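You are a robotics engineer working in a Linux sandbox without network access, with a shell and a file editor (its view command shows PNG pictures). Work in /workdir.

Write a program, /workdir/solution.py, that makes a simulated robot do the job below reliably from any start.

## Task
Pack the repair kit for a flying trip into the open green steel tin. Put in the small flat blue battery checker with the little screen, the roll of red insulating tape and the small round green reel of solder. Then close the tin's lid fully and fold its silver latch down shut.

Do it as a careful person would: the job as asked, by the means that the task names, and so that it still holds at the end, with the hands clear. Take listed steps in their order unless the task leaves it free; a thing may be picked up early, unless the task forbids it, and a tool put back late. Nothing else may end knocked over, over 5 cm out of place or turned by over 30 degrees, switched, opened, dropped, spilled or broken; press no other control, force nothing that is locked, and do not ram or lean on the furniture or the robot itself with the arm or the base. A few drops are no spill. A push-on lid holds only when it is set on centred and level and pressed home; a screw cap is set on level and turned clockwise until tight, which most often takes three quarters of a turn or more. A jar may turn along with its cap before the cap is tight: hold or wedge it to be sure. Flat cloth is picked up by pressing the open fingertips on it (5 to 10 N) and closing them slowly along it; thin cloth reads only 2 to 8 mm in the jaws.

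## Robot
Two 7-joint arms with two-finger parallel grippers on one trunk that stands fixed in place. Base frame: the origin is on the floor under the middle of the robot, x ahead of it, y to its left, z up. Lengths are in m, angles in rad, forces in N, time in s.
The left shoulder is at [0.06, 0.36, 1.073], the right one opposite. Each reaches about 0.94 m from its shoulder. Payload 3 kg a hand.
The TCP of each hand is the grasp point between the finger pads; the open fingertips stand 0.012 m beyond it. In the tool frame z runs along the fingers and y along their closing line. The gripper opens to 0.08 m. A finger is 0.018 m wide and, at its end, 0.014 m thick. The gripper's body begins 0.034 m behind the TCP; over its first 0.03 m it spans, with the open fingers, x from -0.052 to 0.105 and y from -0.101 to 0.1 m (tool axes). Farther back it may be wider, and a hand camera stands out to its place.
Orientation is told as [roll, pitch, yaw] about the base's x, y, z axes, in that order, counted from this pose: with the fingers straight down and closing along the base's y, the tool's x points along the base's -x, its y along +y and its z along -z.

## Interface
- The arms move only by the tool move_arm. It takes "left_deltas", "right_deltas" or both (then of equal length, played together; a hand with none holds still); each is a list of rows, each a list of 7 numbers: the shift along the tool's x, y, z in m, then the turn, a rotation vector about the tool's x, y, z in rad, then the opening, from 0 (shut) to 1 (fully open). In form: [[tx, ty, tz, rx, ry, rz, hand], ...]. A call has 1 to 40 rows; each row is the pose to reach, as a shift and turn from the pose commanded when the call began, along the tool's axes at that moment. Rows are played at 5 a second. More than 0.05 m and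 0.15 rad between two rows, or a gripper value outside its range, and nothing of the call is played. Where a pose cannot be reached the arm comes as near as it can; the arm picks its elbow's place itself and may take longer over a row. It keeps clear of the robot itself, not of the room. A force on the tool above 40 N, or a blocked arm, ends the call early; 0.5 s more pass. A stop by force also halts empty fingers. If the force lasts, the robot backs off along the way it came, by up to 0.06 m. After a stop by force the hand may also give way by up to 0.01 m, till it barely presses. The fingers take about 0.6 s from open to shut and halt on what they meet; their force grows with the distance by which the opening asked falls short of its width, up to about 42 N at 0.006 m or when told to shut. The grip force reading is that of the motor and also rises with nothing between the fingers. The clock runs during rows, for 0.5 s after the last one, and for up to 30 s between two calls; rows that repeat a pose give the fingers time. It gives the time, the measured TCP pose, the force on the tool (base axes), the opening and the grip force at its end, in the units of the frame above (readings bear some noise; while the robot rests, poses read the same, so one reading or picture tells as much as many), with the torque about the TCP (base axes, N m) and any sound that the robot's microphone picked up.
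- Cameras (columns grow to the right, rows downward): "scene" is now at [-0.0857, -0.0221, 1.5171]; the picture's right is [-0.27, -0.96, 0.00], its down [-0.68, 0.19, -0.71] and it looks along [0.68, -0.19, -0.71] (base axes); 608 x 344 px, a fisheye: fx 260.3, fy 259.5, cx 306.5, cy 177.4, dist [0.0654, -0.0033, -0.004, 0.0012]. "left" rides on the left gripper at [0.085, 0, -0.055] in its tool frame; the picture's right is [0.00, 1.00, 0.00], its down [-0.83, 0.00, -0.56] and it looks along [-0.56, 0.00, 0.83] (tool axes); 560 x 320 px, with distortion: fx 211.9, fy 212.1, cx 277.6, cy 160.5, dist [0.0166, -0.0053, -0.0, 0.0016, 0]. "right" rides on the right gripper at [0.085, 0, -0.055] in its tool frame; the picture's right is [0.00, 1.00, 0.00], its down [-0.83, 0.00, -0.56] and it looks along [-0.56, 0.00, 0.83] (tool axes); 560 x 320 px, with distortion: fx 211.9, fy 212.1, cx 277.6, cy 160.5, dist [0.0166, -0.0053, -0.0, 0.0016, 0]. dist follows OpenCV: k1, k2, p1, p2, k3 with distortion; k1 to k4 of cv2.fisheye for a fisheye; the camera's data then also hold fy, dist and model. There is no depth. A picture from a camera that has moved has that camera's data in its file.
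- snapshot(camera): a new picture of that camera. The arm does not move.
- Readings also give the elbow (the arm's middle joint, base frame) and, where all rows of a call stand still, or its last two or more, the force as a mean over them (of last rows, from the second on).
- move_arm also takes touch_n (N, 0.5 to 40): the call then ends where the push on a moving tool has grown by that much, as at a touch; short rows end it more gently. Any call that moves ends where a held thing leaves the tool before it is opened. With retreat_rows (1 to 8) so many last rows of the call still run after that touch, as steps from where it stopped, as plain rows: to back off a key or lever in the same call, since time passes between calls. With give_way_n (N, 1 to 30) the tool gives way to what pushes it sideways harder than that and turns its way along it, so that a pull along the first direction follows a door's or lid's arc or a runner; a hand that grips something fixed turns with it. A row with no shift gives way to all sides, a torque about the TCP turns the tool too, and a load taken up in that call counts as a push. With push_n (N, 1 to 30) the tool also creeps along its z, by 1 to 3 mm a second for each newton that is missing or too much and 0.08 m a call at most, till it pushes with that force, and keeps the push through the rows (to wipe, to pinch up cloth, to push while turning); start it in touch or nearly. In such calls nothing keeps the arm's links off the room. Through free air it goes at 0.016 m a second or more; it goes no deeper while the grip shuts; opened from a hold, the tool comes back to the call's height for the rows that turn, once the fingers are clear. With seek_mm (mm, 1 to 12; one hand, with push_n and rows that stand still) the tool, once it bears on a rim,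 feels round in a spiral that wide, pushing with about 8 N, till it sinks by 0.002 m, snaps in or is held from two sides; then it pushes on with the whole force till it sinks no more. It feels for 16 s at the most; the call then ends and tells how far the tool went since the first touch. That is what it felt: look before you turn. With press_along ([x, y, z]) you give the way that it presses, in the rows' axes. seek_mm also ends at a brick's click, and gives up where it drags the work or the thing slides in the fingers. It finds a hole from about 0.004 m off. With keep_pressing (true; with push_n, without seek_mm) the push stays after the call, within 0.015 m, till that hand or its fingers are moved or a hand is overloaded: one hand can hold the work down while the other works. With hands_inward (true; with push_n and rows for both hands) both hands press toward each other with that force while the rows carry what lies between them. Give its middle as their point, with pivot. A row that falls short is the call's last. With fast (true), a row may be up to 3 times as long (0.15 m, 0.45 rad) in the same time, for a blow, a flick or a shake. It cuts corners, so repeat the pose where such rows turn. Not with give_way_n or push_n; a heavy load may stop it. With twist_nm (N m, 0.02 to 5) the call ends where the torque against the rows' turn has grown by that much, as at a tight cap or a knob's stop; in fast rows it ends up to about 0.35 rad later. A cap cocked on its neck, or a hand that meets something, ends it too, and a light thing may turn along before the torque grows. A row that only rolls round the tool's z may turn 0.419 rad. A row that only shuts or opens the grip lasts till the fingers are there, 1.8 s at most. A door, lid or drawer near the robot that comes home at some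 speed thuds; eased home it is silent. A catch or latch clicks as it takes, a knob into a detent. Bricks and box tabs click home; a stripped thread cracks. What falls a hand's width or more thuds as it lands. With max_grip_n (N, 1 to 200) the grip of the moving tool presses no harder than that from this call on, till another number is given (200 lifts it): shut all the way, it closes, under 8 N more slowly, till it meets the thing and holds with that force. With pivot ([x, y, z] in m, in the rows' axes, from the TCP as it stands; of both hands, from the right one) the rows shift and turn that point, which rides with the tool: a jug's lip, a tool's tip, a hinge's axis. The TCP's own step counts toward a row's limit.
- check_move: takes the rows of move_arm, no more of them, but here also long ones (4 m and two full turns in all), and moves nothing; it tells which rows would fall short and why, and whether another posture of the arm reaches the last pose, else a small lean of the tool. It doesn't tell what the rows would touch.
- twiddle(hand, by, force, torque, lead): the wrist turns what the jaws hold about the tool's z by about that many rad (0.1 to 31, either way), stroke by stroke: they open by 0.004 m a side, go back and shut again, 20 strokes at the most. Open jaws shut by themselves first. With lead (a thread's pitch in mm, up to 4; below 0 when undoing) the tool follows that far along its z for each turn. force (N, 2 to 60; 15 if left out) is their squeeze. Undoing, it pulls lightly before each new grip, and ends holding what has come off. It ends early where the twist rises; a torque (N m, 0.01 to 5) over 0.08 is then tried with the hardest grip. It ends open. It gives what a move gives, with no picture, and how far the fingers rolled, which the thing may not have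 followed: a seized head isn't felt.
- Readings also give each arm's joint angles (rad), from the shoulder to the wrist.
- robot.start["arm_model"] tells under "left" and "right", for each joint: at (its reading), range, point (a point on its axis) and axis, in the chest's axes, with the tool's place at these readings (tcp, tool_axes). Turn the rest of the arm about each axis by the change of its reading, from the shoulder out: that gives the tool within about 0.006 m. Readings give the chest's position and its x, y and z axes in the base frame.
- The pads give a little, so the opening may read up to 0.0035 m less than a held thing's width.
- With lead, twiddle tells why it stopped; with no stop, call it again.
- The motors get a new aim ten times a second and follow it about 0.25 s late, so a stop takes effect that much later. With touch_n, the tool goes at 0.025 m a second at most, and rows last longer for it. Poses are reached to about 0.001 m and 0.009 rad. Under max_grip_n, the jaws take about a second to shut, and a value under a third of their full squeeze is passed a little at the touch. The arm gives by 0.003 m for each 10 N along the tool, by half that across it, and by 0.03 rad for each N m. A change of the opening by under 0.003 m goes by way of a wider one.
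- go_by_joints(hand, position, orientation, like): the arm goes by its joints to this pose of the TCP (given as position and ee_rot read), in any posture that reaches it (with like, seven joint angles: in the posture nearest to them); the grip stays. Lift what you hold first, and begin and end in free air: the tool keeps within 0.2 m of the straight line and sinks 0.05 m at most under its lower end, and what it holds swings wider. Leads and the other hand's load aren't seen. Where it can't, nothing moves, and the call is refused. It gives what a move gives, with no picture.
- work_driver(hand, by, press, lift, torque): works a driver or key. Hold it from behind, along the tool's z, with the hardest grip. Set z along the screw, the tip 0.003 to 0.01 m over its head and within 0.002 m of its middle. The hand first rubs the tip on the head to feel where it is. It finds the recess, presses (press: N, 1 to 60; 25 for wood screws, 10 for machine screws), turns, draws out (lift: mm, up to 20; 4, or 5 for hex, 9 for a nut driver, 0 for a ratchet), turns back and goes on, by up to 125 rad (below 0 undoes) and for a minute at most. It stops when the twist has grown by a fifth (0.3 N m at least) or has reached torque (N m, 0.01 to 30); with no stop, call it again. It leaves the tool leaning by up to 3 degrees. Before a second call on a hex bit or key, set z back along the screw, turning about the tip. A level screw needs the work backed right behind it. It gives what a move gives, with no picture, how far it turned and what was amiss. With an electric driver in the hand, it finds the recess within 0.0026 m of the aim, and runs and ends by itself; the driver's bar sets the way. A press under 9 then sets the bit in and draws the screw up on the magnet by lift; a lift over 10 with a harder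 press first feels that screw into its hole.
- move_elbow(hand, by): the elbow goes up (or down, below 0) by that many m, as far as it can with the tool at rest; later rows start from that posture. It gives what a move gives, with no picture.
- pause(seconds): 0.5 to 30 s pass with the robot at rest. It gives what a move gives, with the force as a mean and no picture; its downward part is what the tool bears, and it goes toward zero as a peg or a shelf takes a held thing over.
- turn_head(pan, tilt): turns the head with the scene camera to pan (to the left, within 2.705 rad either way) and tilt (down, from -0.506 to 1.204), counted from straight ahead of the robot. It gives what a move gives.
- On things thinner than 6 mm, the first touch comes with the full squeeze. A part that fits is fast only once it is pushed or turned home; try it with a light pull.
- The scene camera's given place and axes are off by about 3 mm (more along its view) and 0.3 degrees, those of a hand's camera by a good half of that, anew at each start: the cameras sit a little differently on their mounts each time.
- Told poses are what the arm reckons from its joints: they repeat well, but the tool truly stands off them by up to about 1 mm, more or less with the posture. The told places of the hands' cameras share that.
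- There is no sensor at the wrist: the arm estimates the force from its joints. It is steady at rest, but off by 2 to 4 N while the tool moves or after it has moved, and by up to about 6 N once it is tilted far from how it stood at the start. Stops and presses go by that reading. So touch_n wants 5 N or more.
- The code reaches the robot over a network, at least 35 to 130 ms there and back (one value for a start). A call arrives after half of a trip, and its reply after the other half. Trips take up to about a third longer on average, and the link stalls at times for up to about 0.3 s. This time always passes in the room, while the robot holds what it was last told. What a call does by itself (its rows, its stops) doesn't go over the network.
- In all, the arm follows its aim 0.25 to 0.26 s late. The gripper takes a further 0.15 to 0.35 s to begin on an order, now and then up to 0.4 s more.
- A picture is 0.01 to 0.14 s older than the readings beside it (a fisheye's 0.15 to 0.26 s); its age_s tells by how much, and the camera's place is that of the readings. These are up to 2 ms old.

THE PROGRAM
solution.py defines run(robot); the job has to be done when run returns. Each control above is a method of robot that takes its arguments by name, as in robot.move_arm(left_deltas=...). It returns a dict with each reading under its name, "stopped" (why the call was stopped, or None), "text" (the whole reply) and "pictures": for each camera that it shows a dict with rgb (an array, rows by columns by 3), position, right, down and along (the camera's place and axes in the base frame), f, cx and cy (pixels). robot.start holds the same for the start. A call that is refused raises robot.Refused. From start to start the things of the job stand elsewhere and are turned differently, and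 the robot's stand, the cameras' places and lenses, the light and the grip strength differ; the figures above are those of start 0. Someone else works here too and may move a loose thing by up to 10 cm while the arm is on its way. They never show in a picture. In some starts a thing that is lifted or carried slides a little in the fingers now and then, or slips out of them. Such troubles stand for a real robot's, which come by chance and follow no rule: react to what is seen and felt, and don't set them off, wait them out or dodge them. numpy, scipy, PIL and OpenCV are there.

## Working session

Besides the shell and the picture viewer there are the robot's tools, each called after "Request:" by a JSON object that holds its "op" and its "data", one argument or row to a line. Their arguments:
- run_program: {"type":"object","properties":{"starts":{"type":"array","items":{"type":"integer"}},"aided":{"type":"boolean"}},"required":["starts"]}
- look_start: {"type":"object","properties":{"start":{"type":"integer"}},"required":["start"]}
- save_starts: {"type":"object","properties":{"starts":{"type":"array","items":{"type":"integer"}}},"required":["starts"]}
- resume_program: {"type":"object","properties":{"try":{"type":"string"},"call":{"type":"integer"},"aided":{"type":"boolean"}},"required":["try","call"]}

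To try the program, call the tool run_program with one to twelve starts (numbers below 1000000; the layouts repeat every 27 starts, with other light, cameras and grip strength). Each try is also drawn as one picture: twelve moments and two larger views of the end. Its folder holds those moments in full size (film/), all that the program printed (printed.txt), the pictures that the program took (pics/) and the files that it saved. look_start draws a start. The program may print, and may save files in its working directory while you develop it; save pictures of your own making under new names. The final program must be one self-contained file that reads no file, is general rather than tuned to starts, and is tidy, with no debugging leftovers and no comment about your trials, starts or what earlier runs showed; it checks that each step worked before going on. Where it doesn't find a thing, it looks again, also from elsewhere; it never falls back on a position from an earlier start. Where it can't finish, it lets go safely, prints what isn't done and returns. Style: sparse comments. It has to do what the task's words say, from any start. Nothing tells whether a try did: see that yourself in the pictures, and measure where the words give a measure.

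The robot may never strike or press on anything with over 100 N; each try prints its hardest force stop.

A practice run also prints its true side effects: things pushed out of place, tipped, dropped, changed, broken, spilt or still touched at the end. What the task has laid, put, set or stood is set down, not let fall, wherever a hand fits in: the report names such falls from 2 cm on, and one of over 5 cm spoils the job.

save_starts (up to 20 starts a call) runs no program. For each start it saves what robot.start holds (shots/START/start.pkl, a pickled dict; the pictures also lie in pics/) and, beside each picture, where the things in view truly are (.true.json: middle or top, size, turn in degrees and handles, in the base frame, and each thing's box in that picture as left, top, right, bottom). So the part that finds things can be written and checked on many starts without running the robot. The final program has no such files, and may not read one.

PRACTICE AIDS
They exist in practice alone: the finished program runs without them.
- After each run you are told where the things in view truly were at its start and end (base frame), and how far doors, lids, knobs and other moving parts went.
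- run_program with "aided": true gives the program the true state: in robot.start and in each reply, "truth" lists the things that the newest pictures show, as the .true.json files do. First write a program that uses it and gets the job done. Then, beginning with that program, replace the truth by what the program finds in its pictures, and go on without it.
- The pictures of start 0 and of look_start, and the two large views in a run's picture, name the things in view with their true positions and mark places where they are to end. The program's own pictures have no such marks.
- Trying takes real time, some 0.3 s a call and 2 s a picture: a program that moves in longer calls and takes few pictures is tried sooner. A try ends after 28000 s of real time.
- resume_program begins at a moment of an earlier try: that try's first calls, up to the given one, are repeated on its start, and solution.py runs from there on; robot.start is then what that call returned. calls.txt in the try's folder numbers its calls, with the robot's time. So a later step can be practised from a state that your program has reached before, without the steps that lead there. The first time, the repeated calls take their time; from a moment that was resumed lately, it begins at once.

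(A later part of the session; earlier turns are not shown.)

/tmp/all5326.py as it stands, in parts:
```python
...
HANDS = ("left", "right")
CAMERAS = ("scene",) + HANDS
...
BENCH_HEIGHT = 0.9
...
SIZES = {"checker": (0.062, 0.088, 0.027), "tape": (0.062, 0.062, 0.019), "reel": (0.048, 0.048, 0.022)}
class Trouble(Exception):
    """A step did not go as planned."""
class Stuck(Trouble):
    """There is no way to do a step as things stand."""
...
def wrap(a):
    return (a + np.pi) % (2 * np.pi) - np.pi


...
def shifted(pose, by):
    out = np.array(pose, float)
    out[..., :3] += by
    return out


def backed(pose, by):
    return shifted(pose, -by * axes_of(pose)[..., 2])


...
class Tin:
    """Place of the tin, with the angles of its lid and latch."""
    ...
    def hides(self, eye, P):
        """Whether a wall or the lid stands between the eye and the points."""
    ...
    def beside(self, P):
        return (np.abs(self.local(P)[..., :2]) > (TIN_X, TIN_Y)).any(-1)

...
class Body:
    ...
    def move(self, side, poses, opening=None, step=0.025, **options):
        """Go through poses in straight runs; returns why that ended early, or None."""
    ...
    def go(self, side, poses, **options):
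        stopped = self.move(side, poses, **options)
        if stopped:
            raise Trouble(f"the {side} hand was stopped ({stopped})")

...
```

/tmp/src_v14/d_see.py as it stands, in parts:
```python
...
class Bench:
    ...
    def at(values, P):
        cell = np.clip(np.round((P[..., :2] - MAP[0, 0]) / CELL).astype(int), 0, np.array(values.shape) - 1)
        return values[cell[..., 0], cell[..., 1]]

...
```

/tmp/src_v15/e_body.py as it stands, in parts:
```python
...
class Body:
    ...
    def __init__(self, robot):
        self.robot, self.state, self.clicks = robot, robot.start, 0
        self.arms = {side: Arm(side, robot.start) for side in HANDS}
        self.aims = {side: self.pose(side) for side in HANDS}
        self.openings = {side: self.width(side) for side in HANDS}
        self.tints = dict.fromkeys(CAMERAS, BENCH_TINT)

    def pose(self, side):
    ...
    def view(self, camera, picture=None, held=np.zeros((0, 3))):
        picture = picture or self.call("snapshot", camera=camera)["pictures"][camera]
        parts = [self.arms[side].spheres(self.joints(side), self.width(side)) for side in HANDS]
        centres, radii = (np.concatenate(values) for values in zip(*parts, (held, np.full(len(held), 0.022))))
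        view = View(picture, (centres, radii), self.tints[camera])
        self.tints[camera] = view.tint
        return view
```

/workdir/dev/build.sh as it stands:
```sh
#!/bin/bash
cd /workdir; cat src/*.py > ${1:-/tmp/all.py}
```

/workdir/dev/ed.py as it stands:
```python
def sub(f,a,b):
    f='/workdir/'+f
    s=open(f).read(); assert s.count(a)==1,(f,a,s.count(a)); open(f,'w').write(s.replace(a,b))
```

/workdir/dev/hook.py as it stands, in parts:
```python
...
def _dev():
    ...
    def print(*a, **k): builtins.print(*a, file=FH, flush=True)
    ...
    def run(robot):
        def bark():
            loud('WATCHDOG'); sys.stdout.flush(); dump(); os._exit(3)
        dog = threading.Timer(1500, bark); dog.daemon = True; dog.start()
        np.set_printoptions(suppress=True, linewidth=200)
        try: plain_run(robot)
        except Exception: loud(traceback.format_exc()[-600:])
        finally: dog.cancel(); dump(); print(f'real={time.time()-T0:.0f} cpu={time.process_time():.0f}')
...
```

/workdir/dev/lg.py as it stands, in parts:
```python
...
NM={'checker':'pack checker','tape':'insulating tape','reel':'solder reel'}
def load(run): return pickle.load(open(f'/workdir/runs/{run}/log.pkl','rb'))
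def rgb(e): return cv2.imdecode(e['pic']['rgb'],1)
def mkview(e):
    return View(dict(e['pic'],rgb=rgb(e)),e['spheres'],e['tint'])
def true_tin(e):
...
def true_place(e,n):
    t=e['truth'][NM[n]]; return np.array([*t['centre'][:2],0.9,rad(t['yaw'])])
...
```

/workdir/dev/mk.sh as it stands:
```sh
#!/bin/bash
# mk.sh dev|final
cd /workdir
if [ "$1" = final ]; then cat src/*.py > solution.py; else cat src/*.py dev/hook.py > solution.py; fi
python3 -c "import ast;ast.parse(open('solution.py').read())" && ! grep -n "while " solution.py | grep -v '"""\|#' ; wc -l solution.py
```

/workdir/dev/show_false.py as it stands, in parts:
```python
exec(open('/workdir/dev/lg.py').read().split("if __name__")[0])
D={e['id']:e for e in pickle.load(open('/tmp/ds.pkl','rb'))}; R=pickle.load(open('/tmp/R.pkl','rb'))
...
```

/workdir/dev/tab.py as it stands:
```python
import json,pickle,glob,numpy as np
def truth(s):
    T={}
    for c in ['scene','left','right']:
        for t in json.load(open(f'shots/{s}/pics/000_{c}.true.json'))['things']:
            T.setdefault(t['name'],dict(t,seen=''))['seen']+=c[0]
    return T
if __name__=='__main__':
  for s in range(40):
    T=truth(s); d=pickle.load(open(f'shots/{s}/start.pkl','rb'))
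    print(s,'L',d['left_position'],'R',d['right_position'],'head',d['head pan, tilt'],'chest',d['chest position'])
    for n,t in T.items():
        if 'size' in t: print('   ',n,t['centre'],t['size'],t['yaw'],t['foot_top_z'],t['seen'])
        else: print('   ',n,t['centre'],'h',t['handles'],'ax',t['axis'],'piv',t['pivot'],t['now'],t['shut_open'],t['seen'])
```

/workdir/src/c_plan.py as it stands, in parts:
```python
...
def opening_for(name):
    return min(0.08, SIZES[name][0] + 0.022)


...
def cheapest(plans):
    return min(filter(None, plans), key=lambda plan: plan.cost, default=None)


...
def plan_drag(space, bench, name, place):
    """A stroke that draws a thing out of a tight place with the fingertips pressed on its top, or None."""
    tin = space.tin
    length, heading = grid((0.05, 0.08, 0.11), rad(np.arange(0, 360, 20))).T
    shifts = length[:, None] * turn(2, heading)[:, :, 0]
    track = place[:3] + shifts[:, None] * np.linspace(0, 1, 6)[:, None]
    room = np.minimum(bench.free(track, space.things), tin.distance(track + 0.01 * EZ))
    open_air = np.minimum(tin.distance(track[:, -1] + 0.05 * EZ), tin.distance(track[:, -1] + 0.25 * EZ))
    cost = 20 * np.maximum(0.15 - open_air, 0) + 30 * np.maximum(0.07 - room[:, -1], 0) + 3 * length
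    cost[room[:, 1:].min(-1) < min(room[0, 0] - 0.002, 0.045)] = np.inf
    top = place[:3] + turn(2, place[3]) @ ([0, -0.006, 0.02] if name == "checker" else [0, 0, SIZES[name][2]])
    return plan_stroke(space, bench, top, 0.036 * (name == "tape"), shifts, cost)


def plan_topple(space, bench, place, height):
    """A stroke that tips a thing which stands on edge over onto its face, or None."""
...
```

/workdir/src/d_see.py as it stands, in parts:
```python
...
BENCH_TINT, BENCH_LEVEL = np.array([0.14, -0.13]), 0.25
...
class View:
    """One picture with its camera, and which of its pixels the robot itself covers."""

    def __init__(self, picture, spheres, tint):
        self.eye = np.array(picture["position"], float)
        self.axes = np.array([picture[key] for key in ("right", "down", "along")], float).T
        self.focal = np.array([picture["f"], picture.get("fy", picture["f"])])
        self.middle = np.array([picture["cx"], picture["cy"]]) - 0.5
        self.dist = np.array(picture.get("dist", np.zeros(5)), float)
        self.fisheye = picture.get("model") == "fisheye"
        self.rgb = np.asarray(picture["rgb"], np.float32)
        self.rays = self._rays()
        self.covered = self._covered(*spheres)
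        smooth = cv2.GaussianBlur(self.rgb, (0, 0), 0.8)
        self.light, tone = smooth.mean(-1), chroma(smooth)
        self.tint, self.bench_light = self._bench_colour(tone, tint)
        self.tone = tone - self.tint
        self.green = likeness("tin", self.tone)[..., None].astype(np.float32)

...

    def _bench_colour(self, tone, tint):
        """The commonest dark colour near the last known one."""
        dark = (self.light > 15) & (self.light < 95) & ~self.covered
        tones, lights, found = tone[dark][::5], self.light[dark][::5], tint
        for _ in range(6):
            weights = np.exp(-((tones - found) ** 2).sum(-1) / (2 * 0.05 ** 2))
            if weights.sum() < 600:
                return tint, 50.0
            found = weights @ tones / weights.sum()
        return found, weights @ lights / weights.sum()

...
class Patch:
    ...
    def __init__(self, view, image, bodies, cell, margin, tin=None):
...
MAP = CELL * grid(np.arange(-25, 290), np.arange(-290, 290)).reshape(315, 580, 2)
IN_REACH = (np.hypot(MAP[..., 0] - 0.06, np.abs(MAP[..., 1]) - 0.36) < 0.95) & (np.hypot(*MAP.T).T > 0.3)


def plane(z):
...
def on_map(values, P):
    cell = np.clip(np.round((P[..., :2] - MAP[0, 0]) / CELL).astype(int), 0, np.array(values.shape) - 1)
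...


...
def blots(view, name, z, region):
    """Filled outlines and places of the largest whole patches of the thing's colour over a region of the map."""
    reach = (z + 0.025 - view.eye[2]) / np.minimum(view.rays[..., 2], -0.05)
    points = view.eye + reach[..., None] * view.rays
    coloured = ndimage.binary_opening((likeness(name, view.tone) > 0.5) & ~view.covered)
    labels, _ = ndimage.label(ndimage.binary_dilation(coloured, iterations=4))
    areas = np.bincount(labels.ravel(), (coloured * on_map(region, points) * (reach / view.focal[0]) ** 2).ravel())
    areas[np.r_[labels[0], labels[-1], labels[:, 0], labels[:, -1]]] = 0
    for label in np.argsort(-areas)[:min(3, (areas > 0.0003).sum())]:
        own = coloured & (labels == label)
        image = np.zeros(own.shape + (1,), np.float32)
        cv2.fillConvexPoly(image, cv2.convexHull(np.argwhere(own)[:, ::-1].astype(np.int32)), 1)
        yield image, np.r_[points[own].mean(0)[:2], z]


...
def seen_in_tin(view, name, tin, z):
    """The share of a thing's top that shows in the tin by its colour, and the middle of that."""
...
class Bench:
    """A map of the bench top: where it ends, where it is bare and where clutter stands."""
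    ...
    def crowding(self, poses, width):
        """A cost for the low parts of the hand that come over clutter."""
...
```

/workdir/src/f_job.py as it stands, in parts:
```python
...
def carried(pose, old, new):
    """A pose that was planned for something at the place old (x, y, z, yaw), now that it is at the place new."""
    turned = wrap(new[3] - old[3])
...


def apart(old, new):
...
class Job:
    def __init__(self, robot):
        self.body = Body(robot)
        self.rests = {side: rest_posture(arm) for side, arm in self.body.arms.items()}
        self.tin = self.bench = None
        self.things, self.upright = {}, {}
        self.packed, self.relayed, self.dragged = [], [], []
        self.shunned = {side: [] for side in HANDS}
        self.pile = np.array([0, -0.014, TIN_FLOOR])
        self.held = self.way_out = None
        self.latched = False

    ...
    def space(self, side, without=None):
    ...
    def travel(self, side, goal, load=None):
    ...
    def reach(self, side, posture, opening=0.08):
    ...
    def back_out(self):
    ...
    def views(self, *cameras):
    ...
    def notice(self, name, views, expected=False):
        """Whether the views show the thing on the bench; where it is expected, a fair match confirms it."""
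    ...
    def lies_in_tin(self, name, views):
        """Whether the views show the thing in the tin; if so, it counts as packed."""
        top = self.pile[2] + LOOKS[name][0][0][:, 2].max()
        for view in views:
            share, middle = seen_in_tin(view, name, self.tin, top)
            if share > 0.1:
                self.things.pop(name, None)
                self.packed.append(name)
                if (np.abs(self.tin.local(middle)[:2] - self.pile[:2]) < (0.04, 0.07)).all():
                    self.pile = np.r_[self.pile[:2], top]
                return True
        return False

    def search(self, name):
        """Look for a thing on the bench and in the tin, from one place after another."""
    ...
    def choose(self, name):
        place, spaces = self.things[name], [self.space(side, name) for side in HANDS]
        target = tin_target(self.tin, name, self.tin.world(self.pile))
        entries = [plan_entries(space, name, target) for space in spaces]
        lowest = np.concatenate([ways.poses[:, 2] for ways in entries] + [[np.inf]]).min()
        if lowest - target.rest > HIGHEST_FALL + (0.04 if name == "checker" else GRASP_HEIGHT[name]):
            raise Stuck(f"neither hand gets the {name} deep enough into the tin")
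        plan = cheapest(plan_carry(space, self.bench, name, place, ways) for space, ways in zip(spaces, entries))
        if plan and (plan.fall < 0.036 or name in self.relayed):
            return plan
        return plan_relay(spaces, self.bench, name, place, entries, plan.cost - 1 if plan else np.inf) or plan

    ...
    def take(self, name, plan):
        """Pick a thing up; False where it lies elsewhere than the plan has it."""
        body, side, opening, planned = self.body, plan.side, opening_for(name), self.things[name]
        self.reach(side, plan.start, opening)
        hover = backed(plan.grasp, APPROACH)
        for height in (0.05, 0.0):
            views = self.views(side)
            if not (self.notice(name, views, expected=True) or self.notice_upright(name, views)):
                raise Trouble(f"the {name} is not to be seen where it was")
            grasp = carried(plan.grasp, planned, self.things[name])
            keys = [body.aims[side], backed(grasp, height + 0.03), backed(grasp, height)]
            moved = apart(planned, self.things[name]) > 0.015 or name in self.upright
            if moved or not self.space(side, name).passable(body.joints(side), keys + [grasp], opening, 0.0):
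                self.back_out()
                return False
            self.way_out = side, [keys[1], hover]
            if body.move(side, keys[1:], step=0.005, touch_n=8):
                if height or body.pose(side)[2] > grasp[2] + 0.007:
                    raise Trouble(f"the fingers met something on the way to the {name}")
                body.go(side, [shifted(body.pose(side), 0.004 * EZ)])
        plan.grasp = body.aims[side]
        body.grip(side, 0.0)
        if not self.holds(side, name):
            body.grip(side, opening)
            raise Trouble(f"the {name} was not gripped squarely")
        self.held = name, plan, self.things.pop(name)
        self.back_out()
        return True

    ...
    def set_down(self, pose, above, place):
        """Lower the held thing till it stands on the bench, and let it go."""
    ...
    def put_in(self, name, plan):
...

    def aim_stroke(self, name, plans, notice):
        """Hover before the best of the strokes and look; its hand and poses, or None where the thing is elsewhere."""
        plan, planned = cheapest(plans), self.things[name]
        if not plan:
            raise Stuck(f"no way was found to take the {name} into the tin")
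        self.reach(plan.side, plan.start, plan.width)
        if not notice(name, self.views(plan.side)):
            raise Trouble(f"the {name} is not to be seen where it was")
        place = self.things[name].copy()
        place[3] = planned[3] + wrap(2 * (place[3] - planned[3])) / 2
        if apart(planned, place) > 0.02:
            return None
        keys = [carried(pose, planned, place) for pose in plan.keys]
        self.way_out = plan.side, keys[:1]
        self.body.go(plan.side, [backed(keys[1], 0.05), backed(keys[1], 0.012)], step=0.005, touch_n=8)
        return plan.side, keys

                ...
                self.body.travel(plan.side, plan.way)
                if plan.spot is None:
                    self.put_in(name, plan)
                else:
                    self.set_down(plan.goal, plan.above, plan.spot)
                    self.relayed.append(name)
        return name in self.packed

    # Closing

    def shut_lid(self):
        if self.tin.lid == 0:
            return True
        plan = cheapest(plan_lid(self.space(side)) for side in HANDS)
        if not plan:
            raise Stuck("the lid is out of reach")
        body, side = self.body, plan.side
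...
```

View /tmp/s.png

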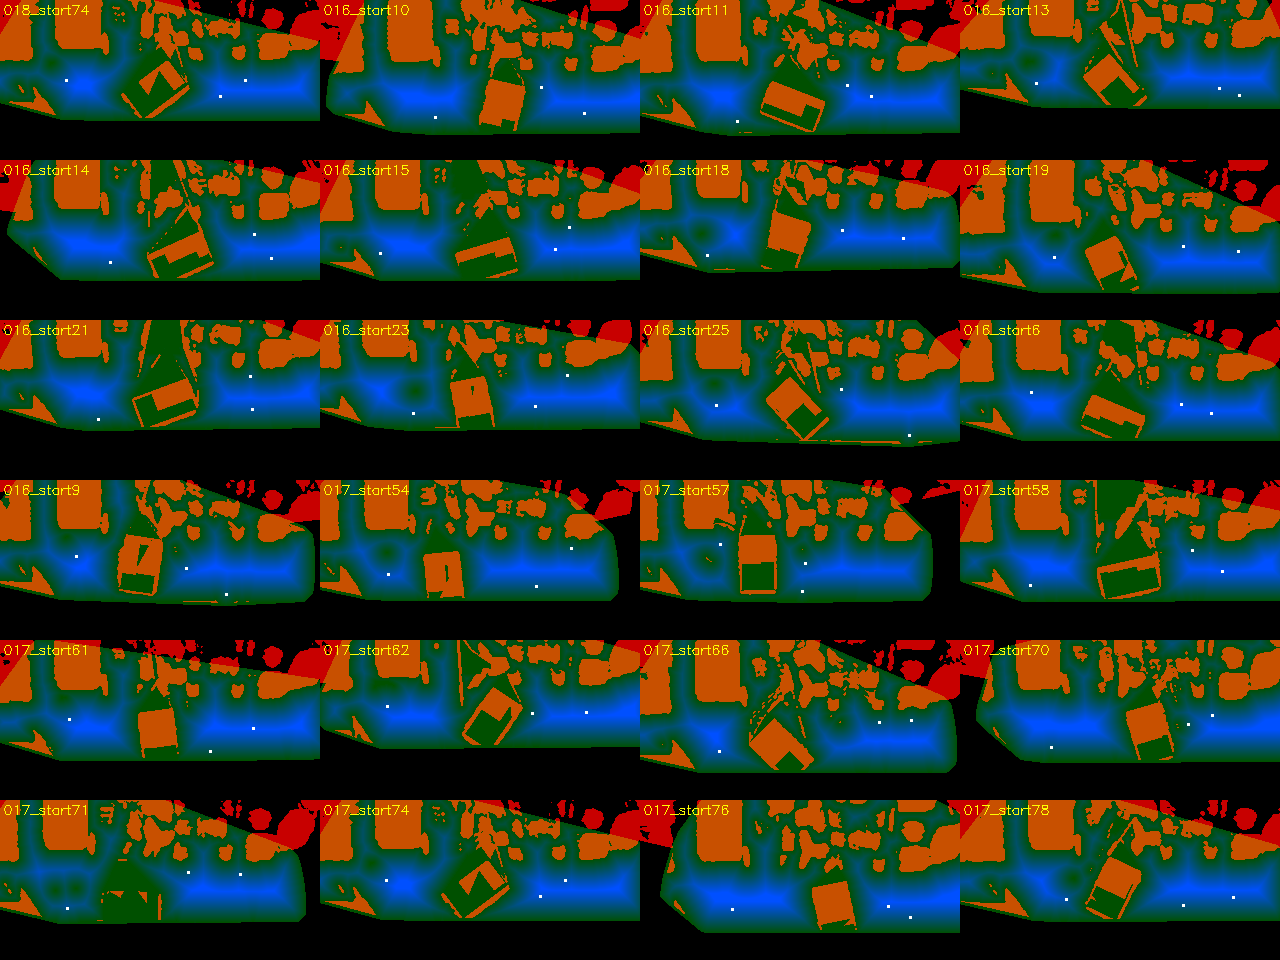

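```bash
cd /workdir && python3 - <<'E'
exec(open('dev/ed.py').read())
s=open('src/f_job.py').read()
a=s.index('    def aim_stroke('); b=s.index('    # Closing')
s=s[:a]+'''    def carry(self, name, plan):
        if not self.take(name, plan):
            return
        self.body.travel(plan.side, plan.way)
        if plan.spot is None:
            self.put_in(name, plan)
        else:
            self.set_down(plan.goal, plan.above, plan.spot)
            self.relayed.append(name)

    def aim_stroke(self, name, plan, notice):
        """Hover before a stroke and look; its poses, or None where the thing is elsewhere."""
        planned = self.things[name]
        self.reach(plan.side, plan.start, plan.width)
        if not notice(name, self.views(plan.side)):
            raise Trouble(f"the {name} is not to be seen where it was")
        place = self.things[name].copy()
        place[3] = planned[3] + wrap(2 * (place[3] - planned[3])) / 2
        if apart(planned, place) > 0.02:
            return None
        keys = [carried(pose, planned, place) for pose in plan.keys]
        self.way_out = plan.side, keys[:1]
        self.body.go(plan.side, [backed(keys[1], 0.05), backed(keys[1], 0.012)], step=0.005, touch_n=8)
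        return keys

    def drag(self, name, plan):
        body, side, keys = self.body, plan.side, self.aim_stroke(name, plan, self.notice)
        if keys:
            _, first, last, leave = keys
            self.dragged.append(name)
            if not body.move(side, [backed(first, -0.008)], step=0.0015, touch_n=6):
                raise Trouble(f"the fingertips missed the {name}")
            body.move(side, [shifted(body.aims[side], last[:3] - first[:3])], step=0.005, push_n=7)
            self.way_out = side, [backed(body.aims[side], 0.03), leave]
            self.things[name] = self.things[name] + np.r_[last[:2] - first[:2], 0, 0]
            self.back_out()

    def topple(self, name):
        place, height = self.things[name], self.upright[name]
        plan = cheapest(plan_topple(self.space(side, name), self.bench, place, height) for side in HANDS)
        if not plan:
            raise Stuck(f"the {name} stands on edge where it cannot be laid flat")
        keys = self.aim_stroke(name, plan, self.notice_upright)
        if keys:
            self.body.move(plan.side, keys[1:3], step=0.005, touch_n=8)
            self.way_out = plan.side, keys[3:]
            self.back_out()
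            self.search(name)

    def cramped(self, name, plan):
        """Whether the fingers have no room beside the thing, by the map or by what they felt."""
        felt = any(apart(place, self.things[name]) < 0.012 for place in self.blocked)
        return felt or self.bench.crowding(plan.grasp, opening_for(name)) > 4

    def pack(self, name):
        """One move towards having the thing in the tin; returns whether it is there."""
        if name not in self.things and name not in self.packed:
            self.search(name)
        if name in self.upright:
            self.topple(name)
        elif name not in self.packed:
            plan, stroke = self.choose(name), None
            if (not plan or self.cramped(name, plan)) and self.dragged.count(name) < 3:
                stroke = cheapest(plan_drag(self.space(side, name), self.bench, name, self.things[name]) for side in HANDS)
            if stroke:
                self.drag(name, stroke)
            elif plan:
                self.carry(name, plan)
            else:
                raise Stuck(f"no way was found to take the {name} into the tin")
        return name in self.packed

'''+s[b:]
open('src/f_job.py','w').write(s)
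sub('src/f_job.py',"self.packed, self.relayed, self.dragged = [], [], []","self.packed, self.relayed, self.dragged, self.blocked = [], [], [], []")
sub('src/f_job.py','''                    raise Trouble(f"the fingers met something on the way to the {name}")''','''                    self.blocked.append(self.things[name])
                    raise Trouble(f"the fingers met something on the way to the {name}")''')
sub('src/c_plan.py',"30 * np.maximum(0.07 - room[:, -1], 0)","30 * np.maximum(0.085 - room[:, -1], 0)")
E
grep -n "snapshot\|go_by\|move_arm" runs/018_start74/calls.txt | sed -n 1,24p | cut -c1-140; cat dev/exp_stand.py | head -30
```

```text
1:1 2.5 s go_by_joints
2:2 4.2 s go_by_joints
3:3 4.2 s snapshot
4:4 4.4 s snapshot
6:6 5.8 s snapshot
7:7 16.9 s go_by_joints
8:8 18.3 s go_by_joints
9:9 19.8 s go_by_joints
10:10 19.9 s snapshot
11:11 23.5 s move_arm
12:12 23.6 s snapshot
13:13 25.8 s move_arm
14:14 28.0 s go_by_joints
15:15 29.4 s go_by_joints
16:16 31.6 s go_by_joints
17:17 31.8 s snapshot
18:18 31.9 s snapshot
19:19 32.0 s snapshot
20:20 37.0 s go_by_joints
21:21 39.0 s go_by_joints
22:22 39.1 s snapshot
23:23 45.3 s go_by_joints
24:24 48.4 s go_by_joints
25:25 48.5 s snapshot

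# ======== EXPERIMENT: stand each thing on edge before packing it
def _stand(self, name):
    body = self.body; place = self.things[name]; width = opening_for(name); best = None
    for side in HANDS:
        space = self.space(side, name)
        poses, hovers, cost = plan_grasps(space, self.bench, name, place)
        for k in np.argsort(cost):
            g = poses[k]
            if g[4] > rad(-9) or (name == 'checker' and abs(np.cos(g[5] - place[3])) > 0.01): continue
            low = np.r_[g[:2], 0.9 + (0.085 if name == 'checker' else 0.045), 0, g[4] + rad(82), g[5]]
            keys = [backed(g, 0.1), shifted(low, 0.06 * EZ), low, shifted(backed(low, 0.05), 0.01 * EZ), shifted(backed(low, 0.05), 0.12 * EZ)]
            if space.passable(hovers[k], keys, width, -0.02):
                best = Plan(side=side, start=hovers[k], grasp=g, load=np.zeros((1, 3))); break
        if best: break
    if not best: print('no stand plan', name); return
    if not self.take(name, best): return
    body.go(side, keys[1:2]); body.move(side, [shifted(low, -0.05 * EZ)], step=0.003, touch_n=7)
    body.grip(side, 0.08); self.things[name] = self.held[2]; self.held = None
    body.go(side, [shifted(backed(body.aims[side], 0.05), 0.015 * EZ), keys[-1]], step=0.01)
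    body.go(side, [np.r_[keys[-1][:4], 0.3, g[5]]])
    print('stood', name)
def _work(self):
    self.survey()
    for name in SIZES:
        try: _stand(self, name); self.search(name)
        except Trouble as t: print('stand trouble', t); self.recover()
        self.persist(self.pack, name)
Job.work = _work
```

Request:
{"op": "save_starts", "data": {
  "starts": [74]
}}

```text
shots/74: start.pkl, pics/000_scene.true.json, pics/000_right.true.json, pics/000_left.true.json
```

```bash
cd /workdir && python3 - <<'E'
exec(open('dev/ed.py').read())
sub('src/f_job.py','''        for name in SIZES:
            self.notice(name, views)
        self.bench = Bench(views, self.tin, self.things)
''','''        for name in SIZES:
            self.notice(name, views)
        self.first_views = views
        self.map_bench()

    def map_bench(self):
        """Map the bench from the first views, leaving out each thing where it was first found."""
        if self.bench is None or self.things.keys() - self.first_places.keys():
            self.first_places = {**self.things, **self.first_places}
            self.bench = Bench(self.first_views, self.tin, self.first_places)
''')
sub('src/f_job.py','''        self.things, self.upright = {}, {}
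''','''        self.first_views, self.first_places = [], {}
        self.things, self.upright = {}, {}
''')
sub('src/f_job.py','''        place, spaces = self.things[name], [self.space(side, name) for side in HANDS]
''','''        self.map_bench()
        place, spaces = self.things[name], [self.space(side, name) for side in HANDS]
''')
sub('dev/hook.py','''        try: plain_run(robot)
''','''        if 'arm_model' not in robot.start or len(robot.start.get('pictures', {})) < 3:
            r = robot.pause(seconds=0.5); shots = {c: robot.snapshot(camera=c) for c in CAMERAS}
            r['pictures'] = {c: shots[c]['pictures'][c] for c in CAMERAS}; r['truth'] = [t for c in CAMERAS for t in shots[c].get('truth') or []]
            r['arm_model'] = robot.start.get('arm_model') or pickle.load(open('/workdir/shots/74/start.pkl', 'rb'))['arm_model']; robot.start = r
        try: plain_run(robot)
''')
E
dev/mk.sh dev
```

```text
443:            while chain[-1] != 1:
1920 solution.py
```

Request:
{"op": "resume_program", "data": {
  "try": "018_start74",
  "call": 19,
  "aided": true
}}

```text
start 74: the program ran to its end; ended at 239 s after 108 calls; force stops 0; side effects: insulating tape was let fall 5 cm into its place; solder reel was let fall 3 cm into its place; picture: runs/020_start74/film.png
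truly, at the start (base frame, m): pack checker middle [0.734, 0.376, 0.913], turned -177.0 degrees; steel battery tin middle [0.703, 0.019, 0.967], turned 128.0 degrees; insulating tape middle [0.675, -0.242, 0.909], turned -71.0 degrees; solder reel middle [0.738, -0.341, 0.911], turned -27.0 degrees; battery tin lid middle [0.64, -0.03, 1.104], turned to 98.0 degrees (shut 0.0, open 98.0); battery tin latch middle [0.622, -0.044, 1.191], turned to 100.0 degrees (shut 0.0, open 100.0)
truly, at the end (base frame, m): pack checker middle [0.818, 0.328, 0.913], turned -176.0 degrees; steel battery tin middle [0.703, 0.02, 0.967], turned 128.0 degrees; battery tin lid middle [0.703, 0.02, 1.038], turned to -0.0 degrees (shut 0.0, open 98.0); battery tin latch middle [0.758, 0.062, 1.011], turned to 0.1 degrees (shut 0.0, open 100.0)
truly, parts that move: battery tin lid turns from 0 (shut) to 98 (open) degrees: 98 at the start, -0 to 98 on the way, -0 at the end; battery tin latch turns from 0 (shut) to 100 (open) degrees: 100 at the start, 0.1 to 100 on the way, 0.1 at the end; case clip turns from 0 (shut) to 90 (open) degrees: -0 at the start, -0 to -0 on the way, -0 at the end; second drone motor turns from 0 (shut) to 360 (open) degrees: -0 at the start, -0 to -0 on the way, -0 at the end; second drone motor turns from 0 (shut) to 360 (open) degrees: -0 at the start, -0 to -0 on the way, -0 at the end; second drone motor turns from 0 (shut) to 360 (open) degrees: -0 at the start, -0 to -0 on the way, -0 at the end; second drone motor turns from 0 (shut) to 360 (open) degrees: -0 at the start, -0 to -0 on the way, -0 at the end; second drone motor turns from 0 (shut) to 360 (open) degrees: -0 at the start, -0 to -0 on the way, -0 at the end
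The kit is packed and the tin is latched.
```

```bash
cd /workdir && grep -v "park" runs/020_start74/dev.log | sed -n '1,45p' | cut -c1-200
```

```text
  > survey [] sim=33 real=43
    view#0 scene tint=[ 0.17 -0.21]
    view#1 left tint=[ 0.2  -0.22]
    view#2 right tint=[ 0.05 -0.05]
    fit_tin n=3 m=0.93 [0.702 0.016 0.899 2.208 1.71 ] err(tin xyz)=[-1.2 -0.3 -1.1] -1.5 lid=98.0 latch=100.0
    fit_tin n=3 m=0.93 [0.702 0.016 0.899 2.208 1.71 ] err(tin xyz)=[-1.2 -0.3 -1.1] -1.5 lid=98.0 latch=100.0
    fit_tin n=3 m=0.93 [0.702 0.016 0.899 2.208 1.71 ] err(tin xyz)=[-1.2 -0.3 -1.1] -1.5 lid=98.0 latch=100.0
      35.5 go_b left dq=0.02  p=[0.3296, 0.44, 1.4004] r=[0.0, 0.0, -0.0] F=[1.4, 0.1, 0.3] w=0.08  
      36.3 go_b right dq=0.02  p=[0.3299, -0.44, 1.4] r=[0.0, 0.0, 0.0] F=[-0.1, -0.8, 0.5] w=0.08  
    view#3 left tint=[ 0.24 -0.3 ]
    view#4 right tint=[ 0.05 -0.05]
    view#5 scene tint=[ 0.18 -0.22]
    fit_tin n=6 m=0.92 [0.702 0.016 0.899 2.205 1.71 ] err(tin xyz)=[-1.4 -0.3 -1.4] -1.6 lid=98.0 latch=100.0
    fit_tin n=6 m=0.92 [0.701 0.016 0.9   2.206 1.71 ] err(tin xyz)=[-1.   0.4  0. ] -1.6 lid=98.0 latch=100.0
    fit_tape n=6 m=0.99 [ 0.675 -0.244  0.9    0.   ] err=[-0.2 -1.8] +0 true=[0.675, -0.242, 0.909]
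    fit_reel n=6 m=0.94 [ 0.736 -0.342  0.9    0.   ] err=[-1.7 -1.2] +0 true=[0.738, -0.341, 0.911]
  > search ['checker'] sim=38 real=59
    view#6 scene tint=[ 0.18 -0.24]
    view#7 left tint=[ 0.25 -0.32]
    view#8 right tint=[ 0.04 -0.05]
    fit_tin n=3 m=0.91 [0.701 0.016 0.9   2.203 1.71 ] err(tin xyz)=[-1.2  0.7  0. ] -1.8 lid=98.0 latch=100.0
    upright checker None 
    upright checker None 
    upright checker None 
  > view_of [] sim=38 real=73
      50.1 go_b left dq=0.01  p=[0.5112, 0.3707, 1.3709] r=[-8.0, 4.0, 17.0] F=[2.5, 0.7, -0.7] w=0.08  
      51.6 go_b left dq=0.03  p=[0.6573, 0.234, 1.2757] r=[-10.0, 15.0, 36.0] F=[1.8, 0.6, -2.2] w=0.08  
      53.9 go_b left dq=0.02  p=[0.7235, 0.0555, 1.1241] r=[0.0, 25.0, 60.0] F=[2.7, 1.2, -0.6] w=0.08  
    view#9 left tint=[ 0.29 -0.37]
  > lies_in_tin ['checker'] sim=54 real=85
    in tin True pile=[ 0.    -0.014  0.023] true=[ 0.183 -0.279  0.013] [np.float64(4.92)]
  > recover [] sim=54 real=85
  > choose ['tape'] sim=54 real=85
    plan left c=9.6 fall=0.031 drop=0.015 grasp=[  0.  30. 180.] goal=[-0.    -0.001  0.068] [  0. -18. 216.] hops=3 spot=None
  > take ['tape'] sim=54 real=86
      58.8 go_b left dq=0.03  p=[0.6293, 0.0193, 1.2913] r=[1.0, -3.0, 9.0] F=[1.1, 1.3, -0.3] w=0.08  
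      62.5 go_b left dq=0.04  p=[0.6064, -0.1573, 1.2768] r=[22.0, 12.0, -131.0] F=[-0.2, -0.4, -0.9] w=0.08  
      64.7 go_b left dq=0.01  p=[0.6254, -0.2429, 1.0023] r=[0.0, 30.0, 180.0] F=[1.9, 0.4, -2.4] w=0.08  
    view#10 left tint=[ 0.31 -0.41]
    fit_tape n=1 m=1.00 [ 0.672 -0.243  0.9    0.   ] err=[-3.1 -1.4] +0 true=[0.675, -0.242, 0.909]
    fit_tape n=1 m=1.00 [ 0.672 -0.243  0.9    0.   ] err=[-3.  -1.4] +0 true=[0.675, -0.242, 0.909]
      68.0 move left rows=12 {'touch_n': 8} p=[0.6467, -0.2429, 0.9585] r=[0.0, 30.0, 180.0] F=[0.9, -0.5, -1.3] w=0.08  
    view#11 left tint=[ 0.31 -0.41]
    fit_tape n=1 m=1.00 [ 0.672 -0.244  0.9    0.   ] err=[-2.5 -1.6] +0 true=[0.675, -0.242, 0.909]
    fit_tape n=1 m=1.00 [ 0.672 -0.244  0.9    0.   ] err=[-2.5 -1.6] +0 true=[0.675, -0.242, 0.909]
```

```bash
cd /workdir && python3 - <<'E'
exec(open('dev/ed.py').read())
sub('src/d_see.py','''    def __init__(self, picture, spheres, tint):''','''    def __init__(self, picture, spheres, tint, bench_top):''')
sub('src/d_see.py','''self._bench_colour(tone, tint)''','''self._bench_colour(tone, tint, bench_top)''')
sub('src/d_see.py','''    def _bench_colour(self, tone, tint):
        """The commonest dark colour near the last known one."""
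        dark = (self.light > 15) & (self.light < 95) & ~self.covered
        tones, lights, found = tone[dark][::5], self.light[dark][::5], tint
        for _ in range(6):
            weights = np.exp(-((tones - found) ** 2).sum(-1) / (2 * 0.05 ** 2))
            if weights.sum() < 600:
                return tint, 50.0
''','''    def at_height(self, z):
        """The point at this height that each pixel looks at."""
        return self.eye + self.rays * (z - self.eye[2]) / np.minimum(self.rays[..., 2:], -0.05)

    def _bench_colour(self, tone, tint, bench_top):
        """The commonest dark colour on a region of the map, near the last known one."""
        dark = (self.light > 15) & (self.light < 95) & ~self.covered & on_map(bench_top, self.at_height(BENCH_HEIGHT))
        tones, lights, found = tone[dark], self.light[dark], tint
        for width in (0.08, 0.08, 0.06, 0.05, 0.05, 0.05):
            weights = np.exp(-((tones - found) ** 2).sum(-1) / (2 * width ** 2))
            if weights.sum() < 500:
                return tint, 50.0
''')
sub('src/d_see.py','''    reach = (z + 0.025 - view.eye[2]) / np.minimum(view.rays[..., 2], -0.05)
    points = view.eye + reach[..., None] * view.rays
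''','''    points = view.at_height(z + 0.025)
    reach = np.linalg.norm(points - view.eye, axis=-1)
''')
sub('src/d_see.py','''(np.hypot(*MAP.T).T > 0.3)
''','''(np.hypot(*MAP.T).T > 0.3)
AT_ARMS_LENGTH = np.abs(np.hypot(*MAP.T).T - 0.75) < 0.17
''')
sub('src/e_body.py','''        self.tints = dict.fromkeys(CAMERAS, BENCH_TINT)
''','''        self.tints, self.bench_top = dict.fromkeys(CAMERAS, BENCH_TINT), AT_ARMS_LENGTH
''')
sub('src/e_body.py','''self.tints[camera])
        self.tints''','''self.tints[camera], self.bench_top)
        self.tints''')
sub('src/f_job.py','''self.tin, self.first_places)
''','''self.tin, self.first_places)
            self.body.bench_top = self.bench.room > 0.012
''')
sub('dev/lg.py',"def mkview(e):\n    return View(dict(e['pic'],rgb=rgb(e)),e['spheres'],e['tint'])","def mkview(e,top=None,tint=None):\n    return View(dict(e['pic'],rgb=rgb(e)),e['spheres'],e['tint'] if tint is None else tint,AT_ARMS_LENGTH if top is None else top)")
E
grep -n "View(" dev/*.py | cut -c1-160
cat > dev/tint_test.py <<'E'
exec(open('/workdir/dev/lg.py').read().split("if __name__")[0])
from multiprocessing import Pool
cv2.setNumThreads(1)
def ref(v,B,tin):
    P=v.at_height(0.9); ok=on_map(B.room>0.035,P)&~v.covered&(v.light>15)&(v.light<95)&(np.linalg.norm(P-tin.origin,axis=-1)<0.5)
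    ok[ok]=~tin.hides(v.eye,P[ok])
    return np.median((v.tone+v.tint)[ok],0) if ok.sum()>800 else None
def one(r):
    L=load(r)[:45]; k=[i for i,e in enumerate(L) if e['tin'] is not None][0]
    tints=dict.fromkeys(CAMERAS,BENCH_TINT); V=[]; top=None; old=[]
    for i,e in enumerate(L):
        if i==k: tin=Tin(*L[k]['tin']); B=Bench(V,tin,L[k]['things']); top=B.room>0.012
        v=mkview(e,top,tints[e['cam']]); tints[e['cam']]=v.tint; V.append(v)
    out=[]
    for i,(e,v) in enumerate(zip(L,V)):
        t=ref(v,B,tin)
        nxt=[x['tint'] for x in L[i+1:] if x['cam']==e['cam']]
        if t is not None: out.append((r,i,e['cam'],np.linalg.norm(v.tint-t),np.linalg.norm(nxt[0]-t) if nxt else 0,v.tint,t,v.bench_light))
    return out
R=[r.split('/')[-2] for r in sorted(glob.glob('/workdir/runs/0[12][06789]_start*/log.pkl'))]
with Pool(2) as P: O=[x for o in P.map(one,R) for x in o]
for c in CAMERAS:
    print(c,'new',np.percentile([o[3] for o in O if o[2]==c],[50,90,98,100]),'old',np.percentile([o[4] for o in O if o[2]==c],[50,90,98,100]))
for o in sorted(O,key=lambda o:-o[3])[:14]: print(o[:3],round(o[3],3),o[5],o[6],round(o[7]))
print('no light',sum(o[7]==50 for o in O),len(O))
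E
OMP_NUM_THREADS=1 timeout 550 python3 dev/tint_test.py
```

```text
dev/lg.py:8:    return View(dict(e['pic'],rgb=rgb(e)),e['spheres'],e['tint'] if tint is None else tint,AT_ARMS_LENGTH if top is None else top)
dev/see_test.py:9:    return [View(st['pictures'][c],sp,BENCH_TINT) for c in('scene','left','right')]multiprocessing.pool.RemoteTraceback: 
"""
Traceback (most recent call last):
  File "/workdir/dev/tint_test.py", line 9, in one
    L=load(r)[:45]; k=[i for i,e in enumerate(L) if e['tin'] is not None][0]
                                                    ~^^^^^^^
KeyError: 'tin'
"""

The above exception was the direct cause of the following exception:

Traceback (most recent call last):
  File "/workdir/dev/tint_test.py", line 21, in <module>
    with Pool(2) as P: O=[x for o in P.map(one,R) for x in o]
                                     ~~~~~^^^^^^^
KeyError: 'tin'
```

```bash
cd /workdir && sed -i "s#sorted(glob.glob('/workdir/runs/0\[12\]\[06789\]_start\*/log.pkl'))#sorted(glob.glob('/workdir/runs/0[12]*_start*/log.pkl')) if r.split('/')[-2]>'016'#" dev/tint_test.py && sed -i 's/sp,BENCH_TINT)/sp,BENCH_TINT,AT_ARMS_LENGTH)/' dev/see_test.py && OMP_NUM_THREADS=1 timeout 550 python3 dev/tint_test.py
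```

```text
scene new [0.004 0.016 0.024 0.032] old [0.02  0.257 0.399 0.409]
left new [0.007 0.019 0.037 0.077] old [0.01  0.034 0.324 0.49 ]
right new [0.004 0.014 0.028 0.064] old [0.008 0.027 0.042 0.072]
('016_start9', 20, 'left') 0.077 [ 0.118 -0.145] [ 0.042 -0.137] 46
('017_start80', 25, 'left') 0.066 [ 0.238 -0.163] [ 0.175 -0.144] 38
('016_start9', 15, 'right') 0.064 [ 0.089 -0.13 ] [ 0.025 -0.125] 55
('017_start80', 19, 'left') 0.056 [ 0.251 -0.169] [ 0.207 -0.134] 38
('017_start80', 24, 'left') 0.055 [ 0.237 -0.164] [ 0.184 -0.149] 40
('016_start9', 22, 'left') 0.05 [ 0.101 -0.14 ] [ 0.052 -0.132] 42
('016_start9', 10, 'left') 0.042 [ 0.119 -0.138] [ 0.078 -0.13 ] 42
('016_start10', 10, 'right') 0.037 [ 0.144 -0.145] [ 0.18  -0.152] 46
('017_start80', 34, 'left') 0.037 [ 0.19  -0.147] [ 0.157 -0.132] 56
('016_start10', 13, 'right') 0.037 [ 0.145 -0.15 ] [ 0.177 -0.167] 51
('016_start9', 25, 'left') 0.034 [ 0.088 -0.117] [ 0.058 -0.134] 51
('017_start80', 9, 'left') 0.034 [ 0.21  -0.142] [ 0.187 -0.117] 49
('016_start10', 18, 'right') 0.033 [ 0.137 -0.149] [ 0.166 -0.165] 50
('017_start80', 22, 'scene') 0.032 [ 0.191 -0.143] [ 0.16  -0.132] 48
no light 0 852
```

```bash
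cd /workdir && python3 - <<'E'
exec(open('dev/ed.py').read())
sub('src/f_job.py','''        """Whether the views show the thing in the tin; if so, it counts as packed."""
''','''        """Whether the views show a thing that has been lifted in the tin; if so, it counts as packed."""
''')
sub('src/f_job.py',"            if share > 0.1:\n","            if name in self.lifted and 0.1 < share < 1.5:\n")
sub('src/f_job.py',"self.packed, self.relayed, self.dragged, self.blocked = [], [], [], []","self.lifted, self.packed, self.relayed, self.dragged, self.blocked = [], [], [], [], []")
sub('src/f_job.py','''        self.held = name, plan, self.things.pop(name)
''','''        self.held = name, plan, self.things.pop(name)
        self.lifted.append(name)
''')
E
cat > dev/intin_test.py <<'E'
exec(open('/workdir/dev/lg.py').read().split("if __name__")[0])
from multiprocessing import Pool
cv2.setNumThreads(1)
def one(r):
    L=load(r)[:60]; k=[i for i,e in enumerate(L) if e['tin'] is not None][0]
    tints=dict.fromkeys(CAMERAS,BENCH_TINT); V=[]; top=None; out=[]
    for i,e in enumerate(L):
        if i==k: B=Bench(V,Tin(*L[k]['tin']),L[k]['things']); top=B.room>0.012
        v=mkview(e,top,tints[e['cam']]); tints[e['cam']]=v.tint; V.append(v)
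        if i>=k and e['cam']!='scene' and not e['held'] and e['tin'][4]>0 and ('peek' in e['stack'] or 'view_of' in e['stack']):
            tin=Tin(*e['tin']); inside={n:not tin.beside(true_place(e,n)[:3]) for n in NM if NM[n] in e['truth']}
            for n in inside:
                z=0.004+0.02*(sum(inside.values())+(not inside[n]))
                out.append((r,i,n,inside[n],'peek' in e['stack'],seen_in_tin(v,n,tin,z)[0],sum(inside.values())))
    return out
R=[r.split('/')[-2] for r in sorted(glob.glob('/workdir/runs/0[12]*_start*/log.pkl')) if r.split('/')[-2]>'016']
with Pool(2) as P: O=[x for o in P.map(one,R) for x in o]
for j,n in enumerate(NM):
    F=sorted([o for o in O if o[2]==n and not o[3]],key=lambda o:-o[5]); T=sorted([o for o in O if o[2]==n and o[3] and o[6]==j+1 and o[4]],key=lambda o:o[5])
    print(n,'false',len(F),[(o[0],o[1],round(float(o[5]),2)) for o in F[:4]]); print('   true',len(T),[(o[0],o[1],round(float(o[5]),2)) for o in T[:4]],round(T[-1][5],2))
E
OMP_NUM_THREADS=1 timeout 550 python3 dev/intin_test.py; dev/mk.sh dev
```

```text
checker false 43 [('016_start25', 11, 0.0), ('016_start25', 12, 0.0), ('016_start25', 13, 0.0), ('016_start25', 14, 0.0)]
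   true 24 [('018_start101', 15, 0.14), ('017_start74', 10, 0.17), ('018_start71', 10, 0.2), ('018_start98', 10, 0.22)] 0.7
tape false 67 [('016_start10', 10, 0.0), ('016_start11', 10, 0.0), ('016_start13', 10, 0.0), ('016_start14', 10, 0.0)]
   true 25 [('020_start74', 21, 0.23), ('016_start9', 15, 0.32), ('018_start98', 19, 0.33), ('017_start54', 18, 0.34)] 0.59
reel false 92 [('017_start80', 23, 0.05), ('017_start70', 15, 0.03), ('016_start6', 15, 0.02), ('016_start23', 10, 0.02)]
   true 24 [('018_start71', 24, 0.37), ('018_start101', 27, 0.51), ('017_start80', 33, 0.73), ('017_start66', 22, 0.74)] 0.94
443:            while chain[-1] != 1:
1927 solution.py
```

Request:
{"op": "resume_program", "data": {
  "try": "018_start74",
  "call": 19,
  "aided": true
}}

```text
start 74: the program ran to its end; ended at 262 s after 105 calls; force stops 0; side effects: none; picture: runs/021_start74/film.png
truly, at the start (base frame, m): pack checker middle [0.734, 0.376, 0.913], turned -177.0 degrees; steel battery tin middle [0.703, 0.019, 0.967], turned 128.0 degrees; insulating tape middle [0.675, -0.242, 0.909], turned -71.0 degrees; solder reel middle [0.738, -0.341, 0.911], turned -27.0 degrees; battery tin lid middle [0.64, -0.03, 1.104], turned to 98.0 degrees (shut 0.0, open 98.0); battery tin latch middle [0.622, -0.044, 1.191], turned to 100.0 degrees (shut 0.0, open 100.0)
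truly, at the end (base frame, m): pack checker middle [0.832, 0.045, 0.913], turned 17.0 degrees; steel battery tin middle [0.703, 0.019, 0.967], turned 128.0 degrees; insulating tape middle [0.675, -0.242, 0.909], turned -71.0 degrees; solder reel middle [0.728, -0.394, 0.911], turned -27.0 degrees; battery tin lid middle [0.64, -0.03, 1.104], turned to 98.0 degrees (shut 0.0, open 98.0); battery tin latch middle [0.622, -0.044, 1.191], turned to 100.0 degrees (shut 0.0, open 100.0)
truly, parts that move: battery tin lid turns from 0 (shut) to 98 (open) degrees: 98 at the start, 98 to 98 on the way, 98 at the end; battery tin latch turns from 0 (shut) to 100 (open) degrees: 100 at the start, 100 to 100 on the way, 100 at the end; second drone motor turns from 0 (shut) to 360 (open) degrees: -0 at the start, -0 to -0 on the way, -0 at the end; second drone motor turns from 0 (shut) to 360 (open) degrees: -0 at the start, -0 to -0 on the way, -0 at the end; second drone motor turns from 0 (shut) to 360 (open) degrees: -0 at the start, -0 to -0 on the way, -0 at the end; second drone motor turns from 0 (shut) to 360 (open) degrees: -0 at the start, -0 to -0 on the way, -0 at the end; bottom left parts cabinet drawer slides from 0 (shut) to 125 (open) mm: 0 at the start, 0 to 0 on the way, 0 at the end; kitchen scale tare button slides from 0 (shut) to 2 (open) mm: -0 at the start, -0 to -0 on the way, -0 at the end
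Trouble: the fingers met something on the way to the checker.
Trouble: the left hand was stopped (stopped in row 6 (left hand): the held thing left the tool; the commanded pose is now the measured one).
Trouble: the left arm was stopped (stopped (left hand): the held thing left the tool; the commanded pose is now the measured one).
Stuck: no way was found to take the checker into the tin.
Stuck: neither hand gets the tape deep enough into the tin.
Stuck: no way was found to take the reel into the tin.
Stuck: no way was found to take the checker into the tin.
Stuck: neither hand gets the tape deep enough into the tin.
Stuck: no way was found to take the reel into the tin.
Not done: the checker is not in the tin; the tape is not in the tin; the reel is not in the tin; the lid is not shut; the latch is not folded shut.
```

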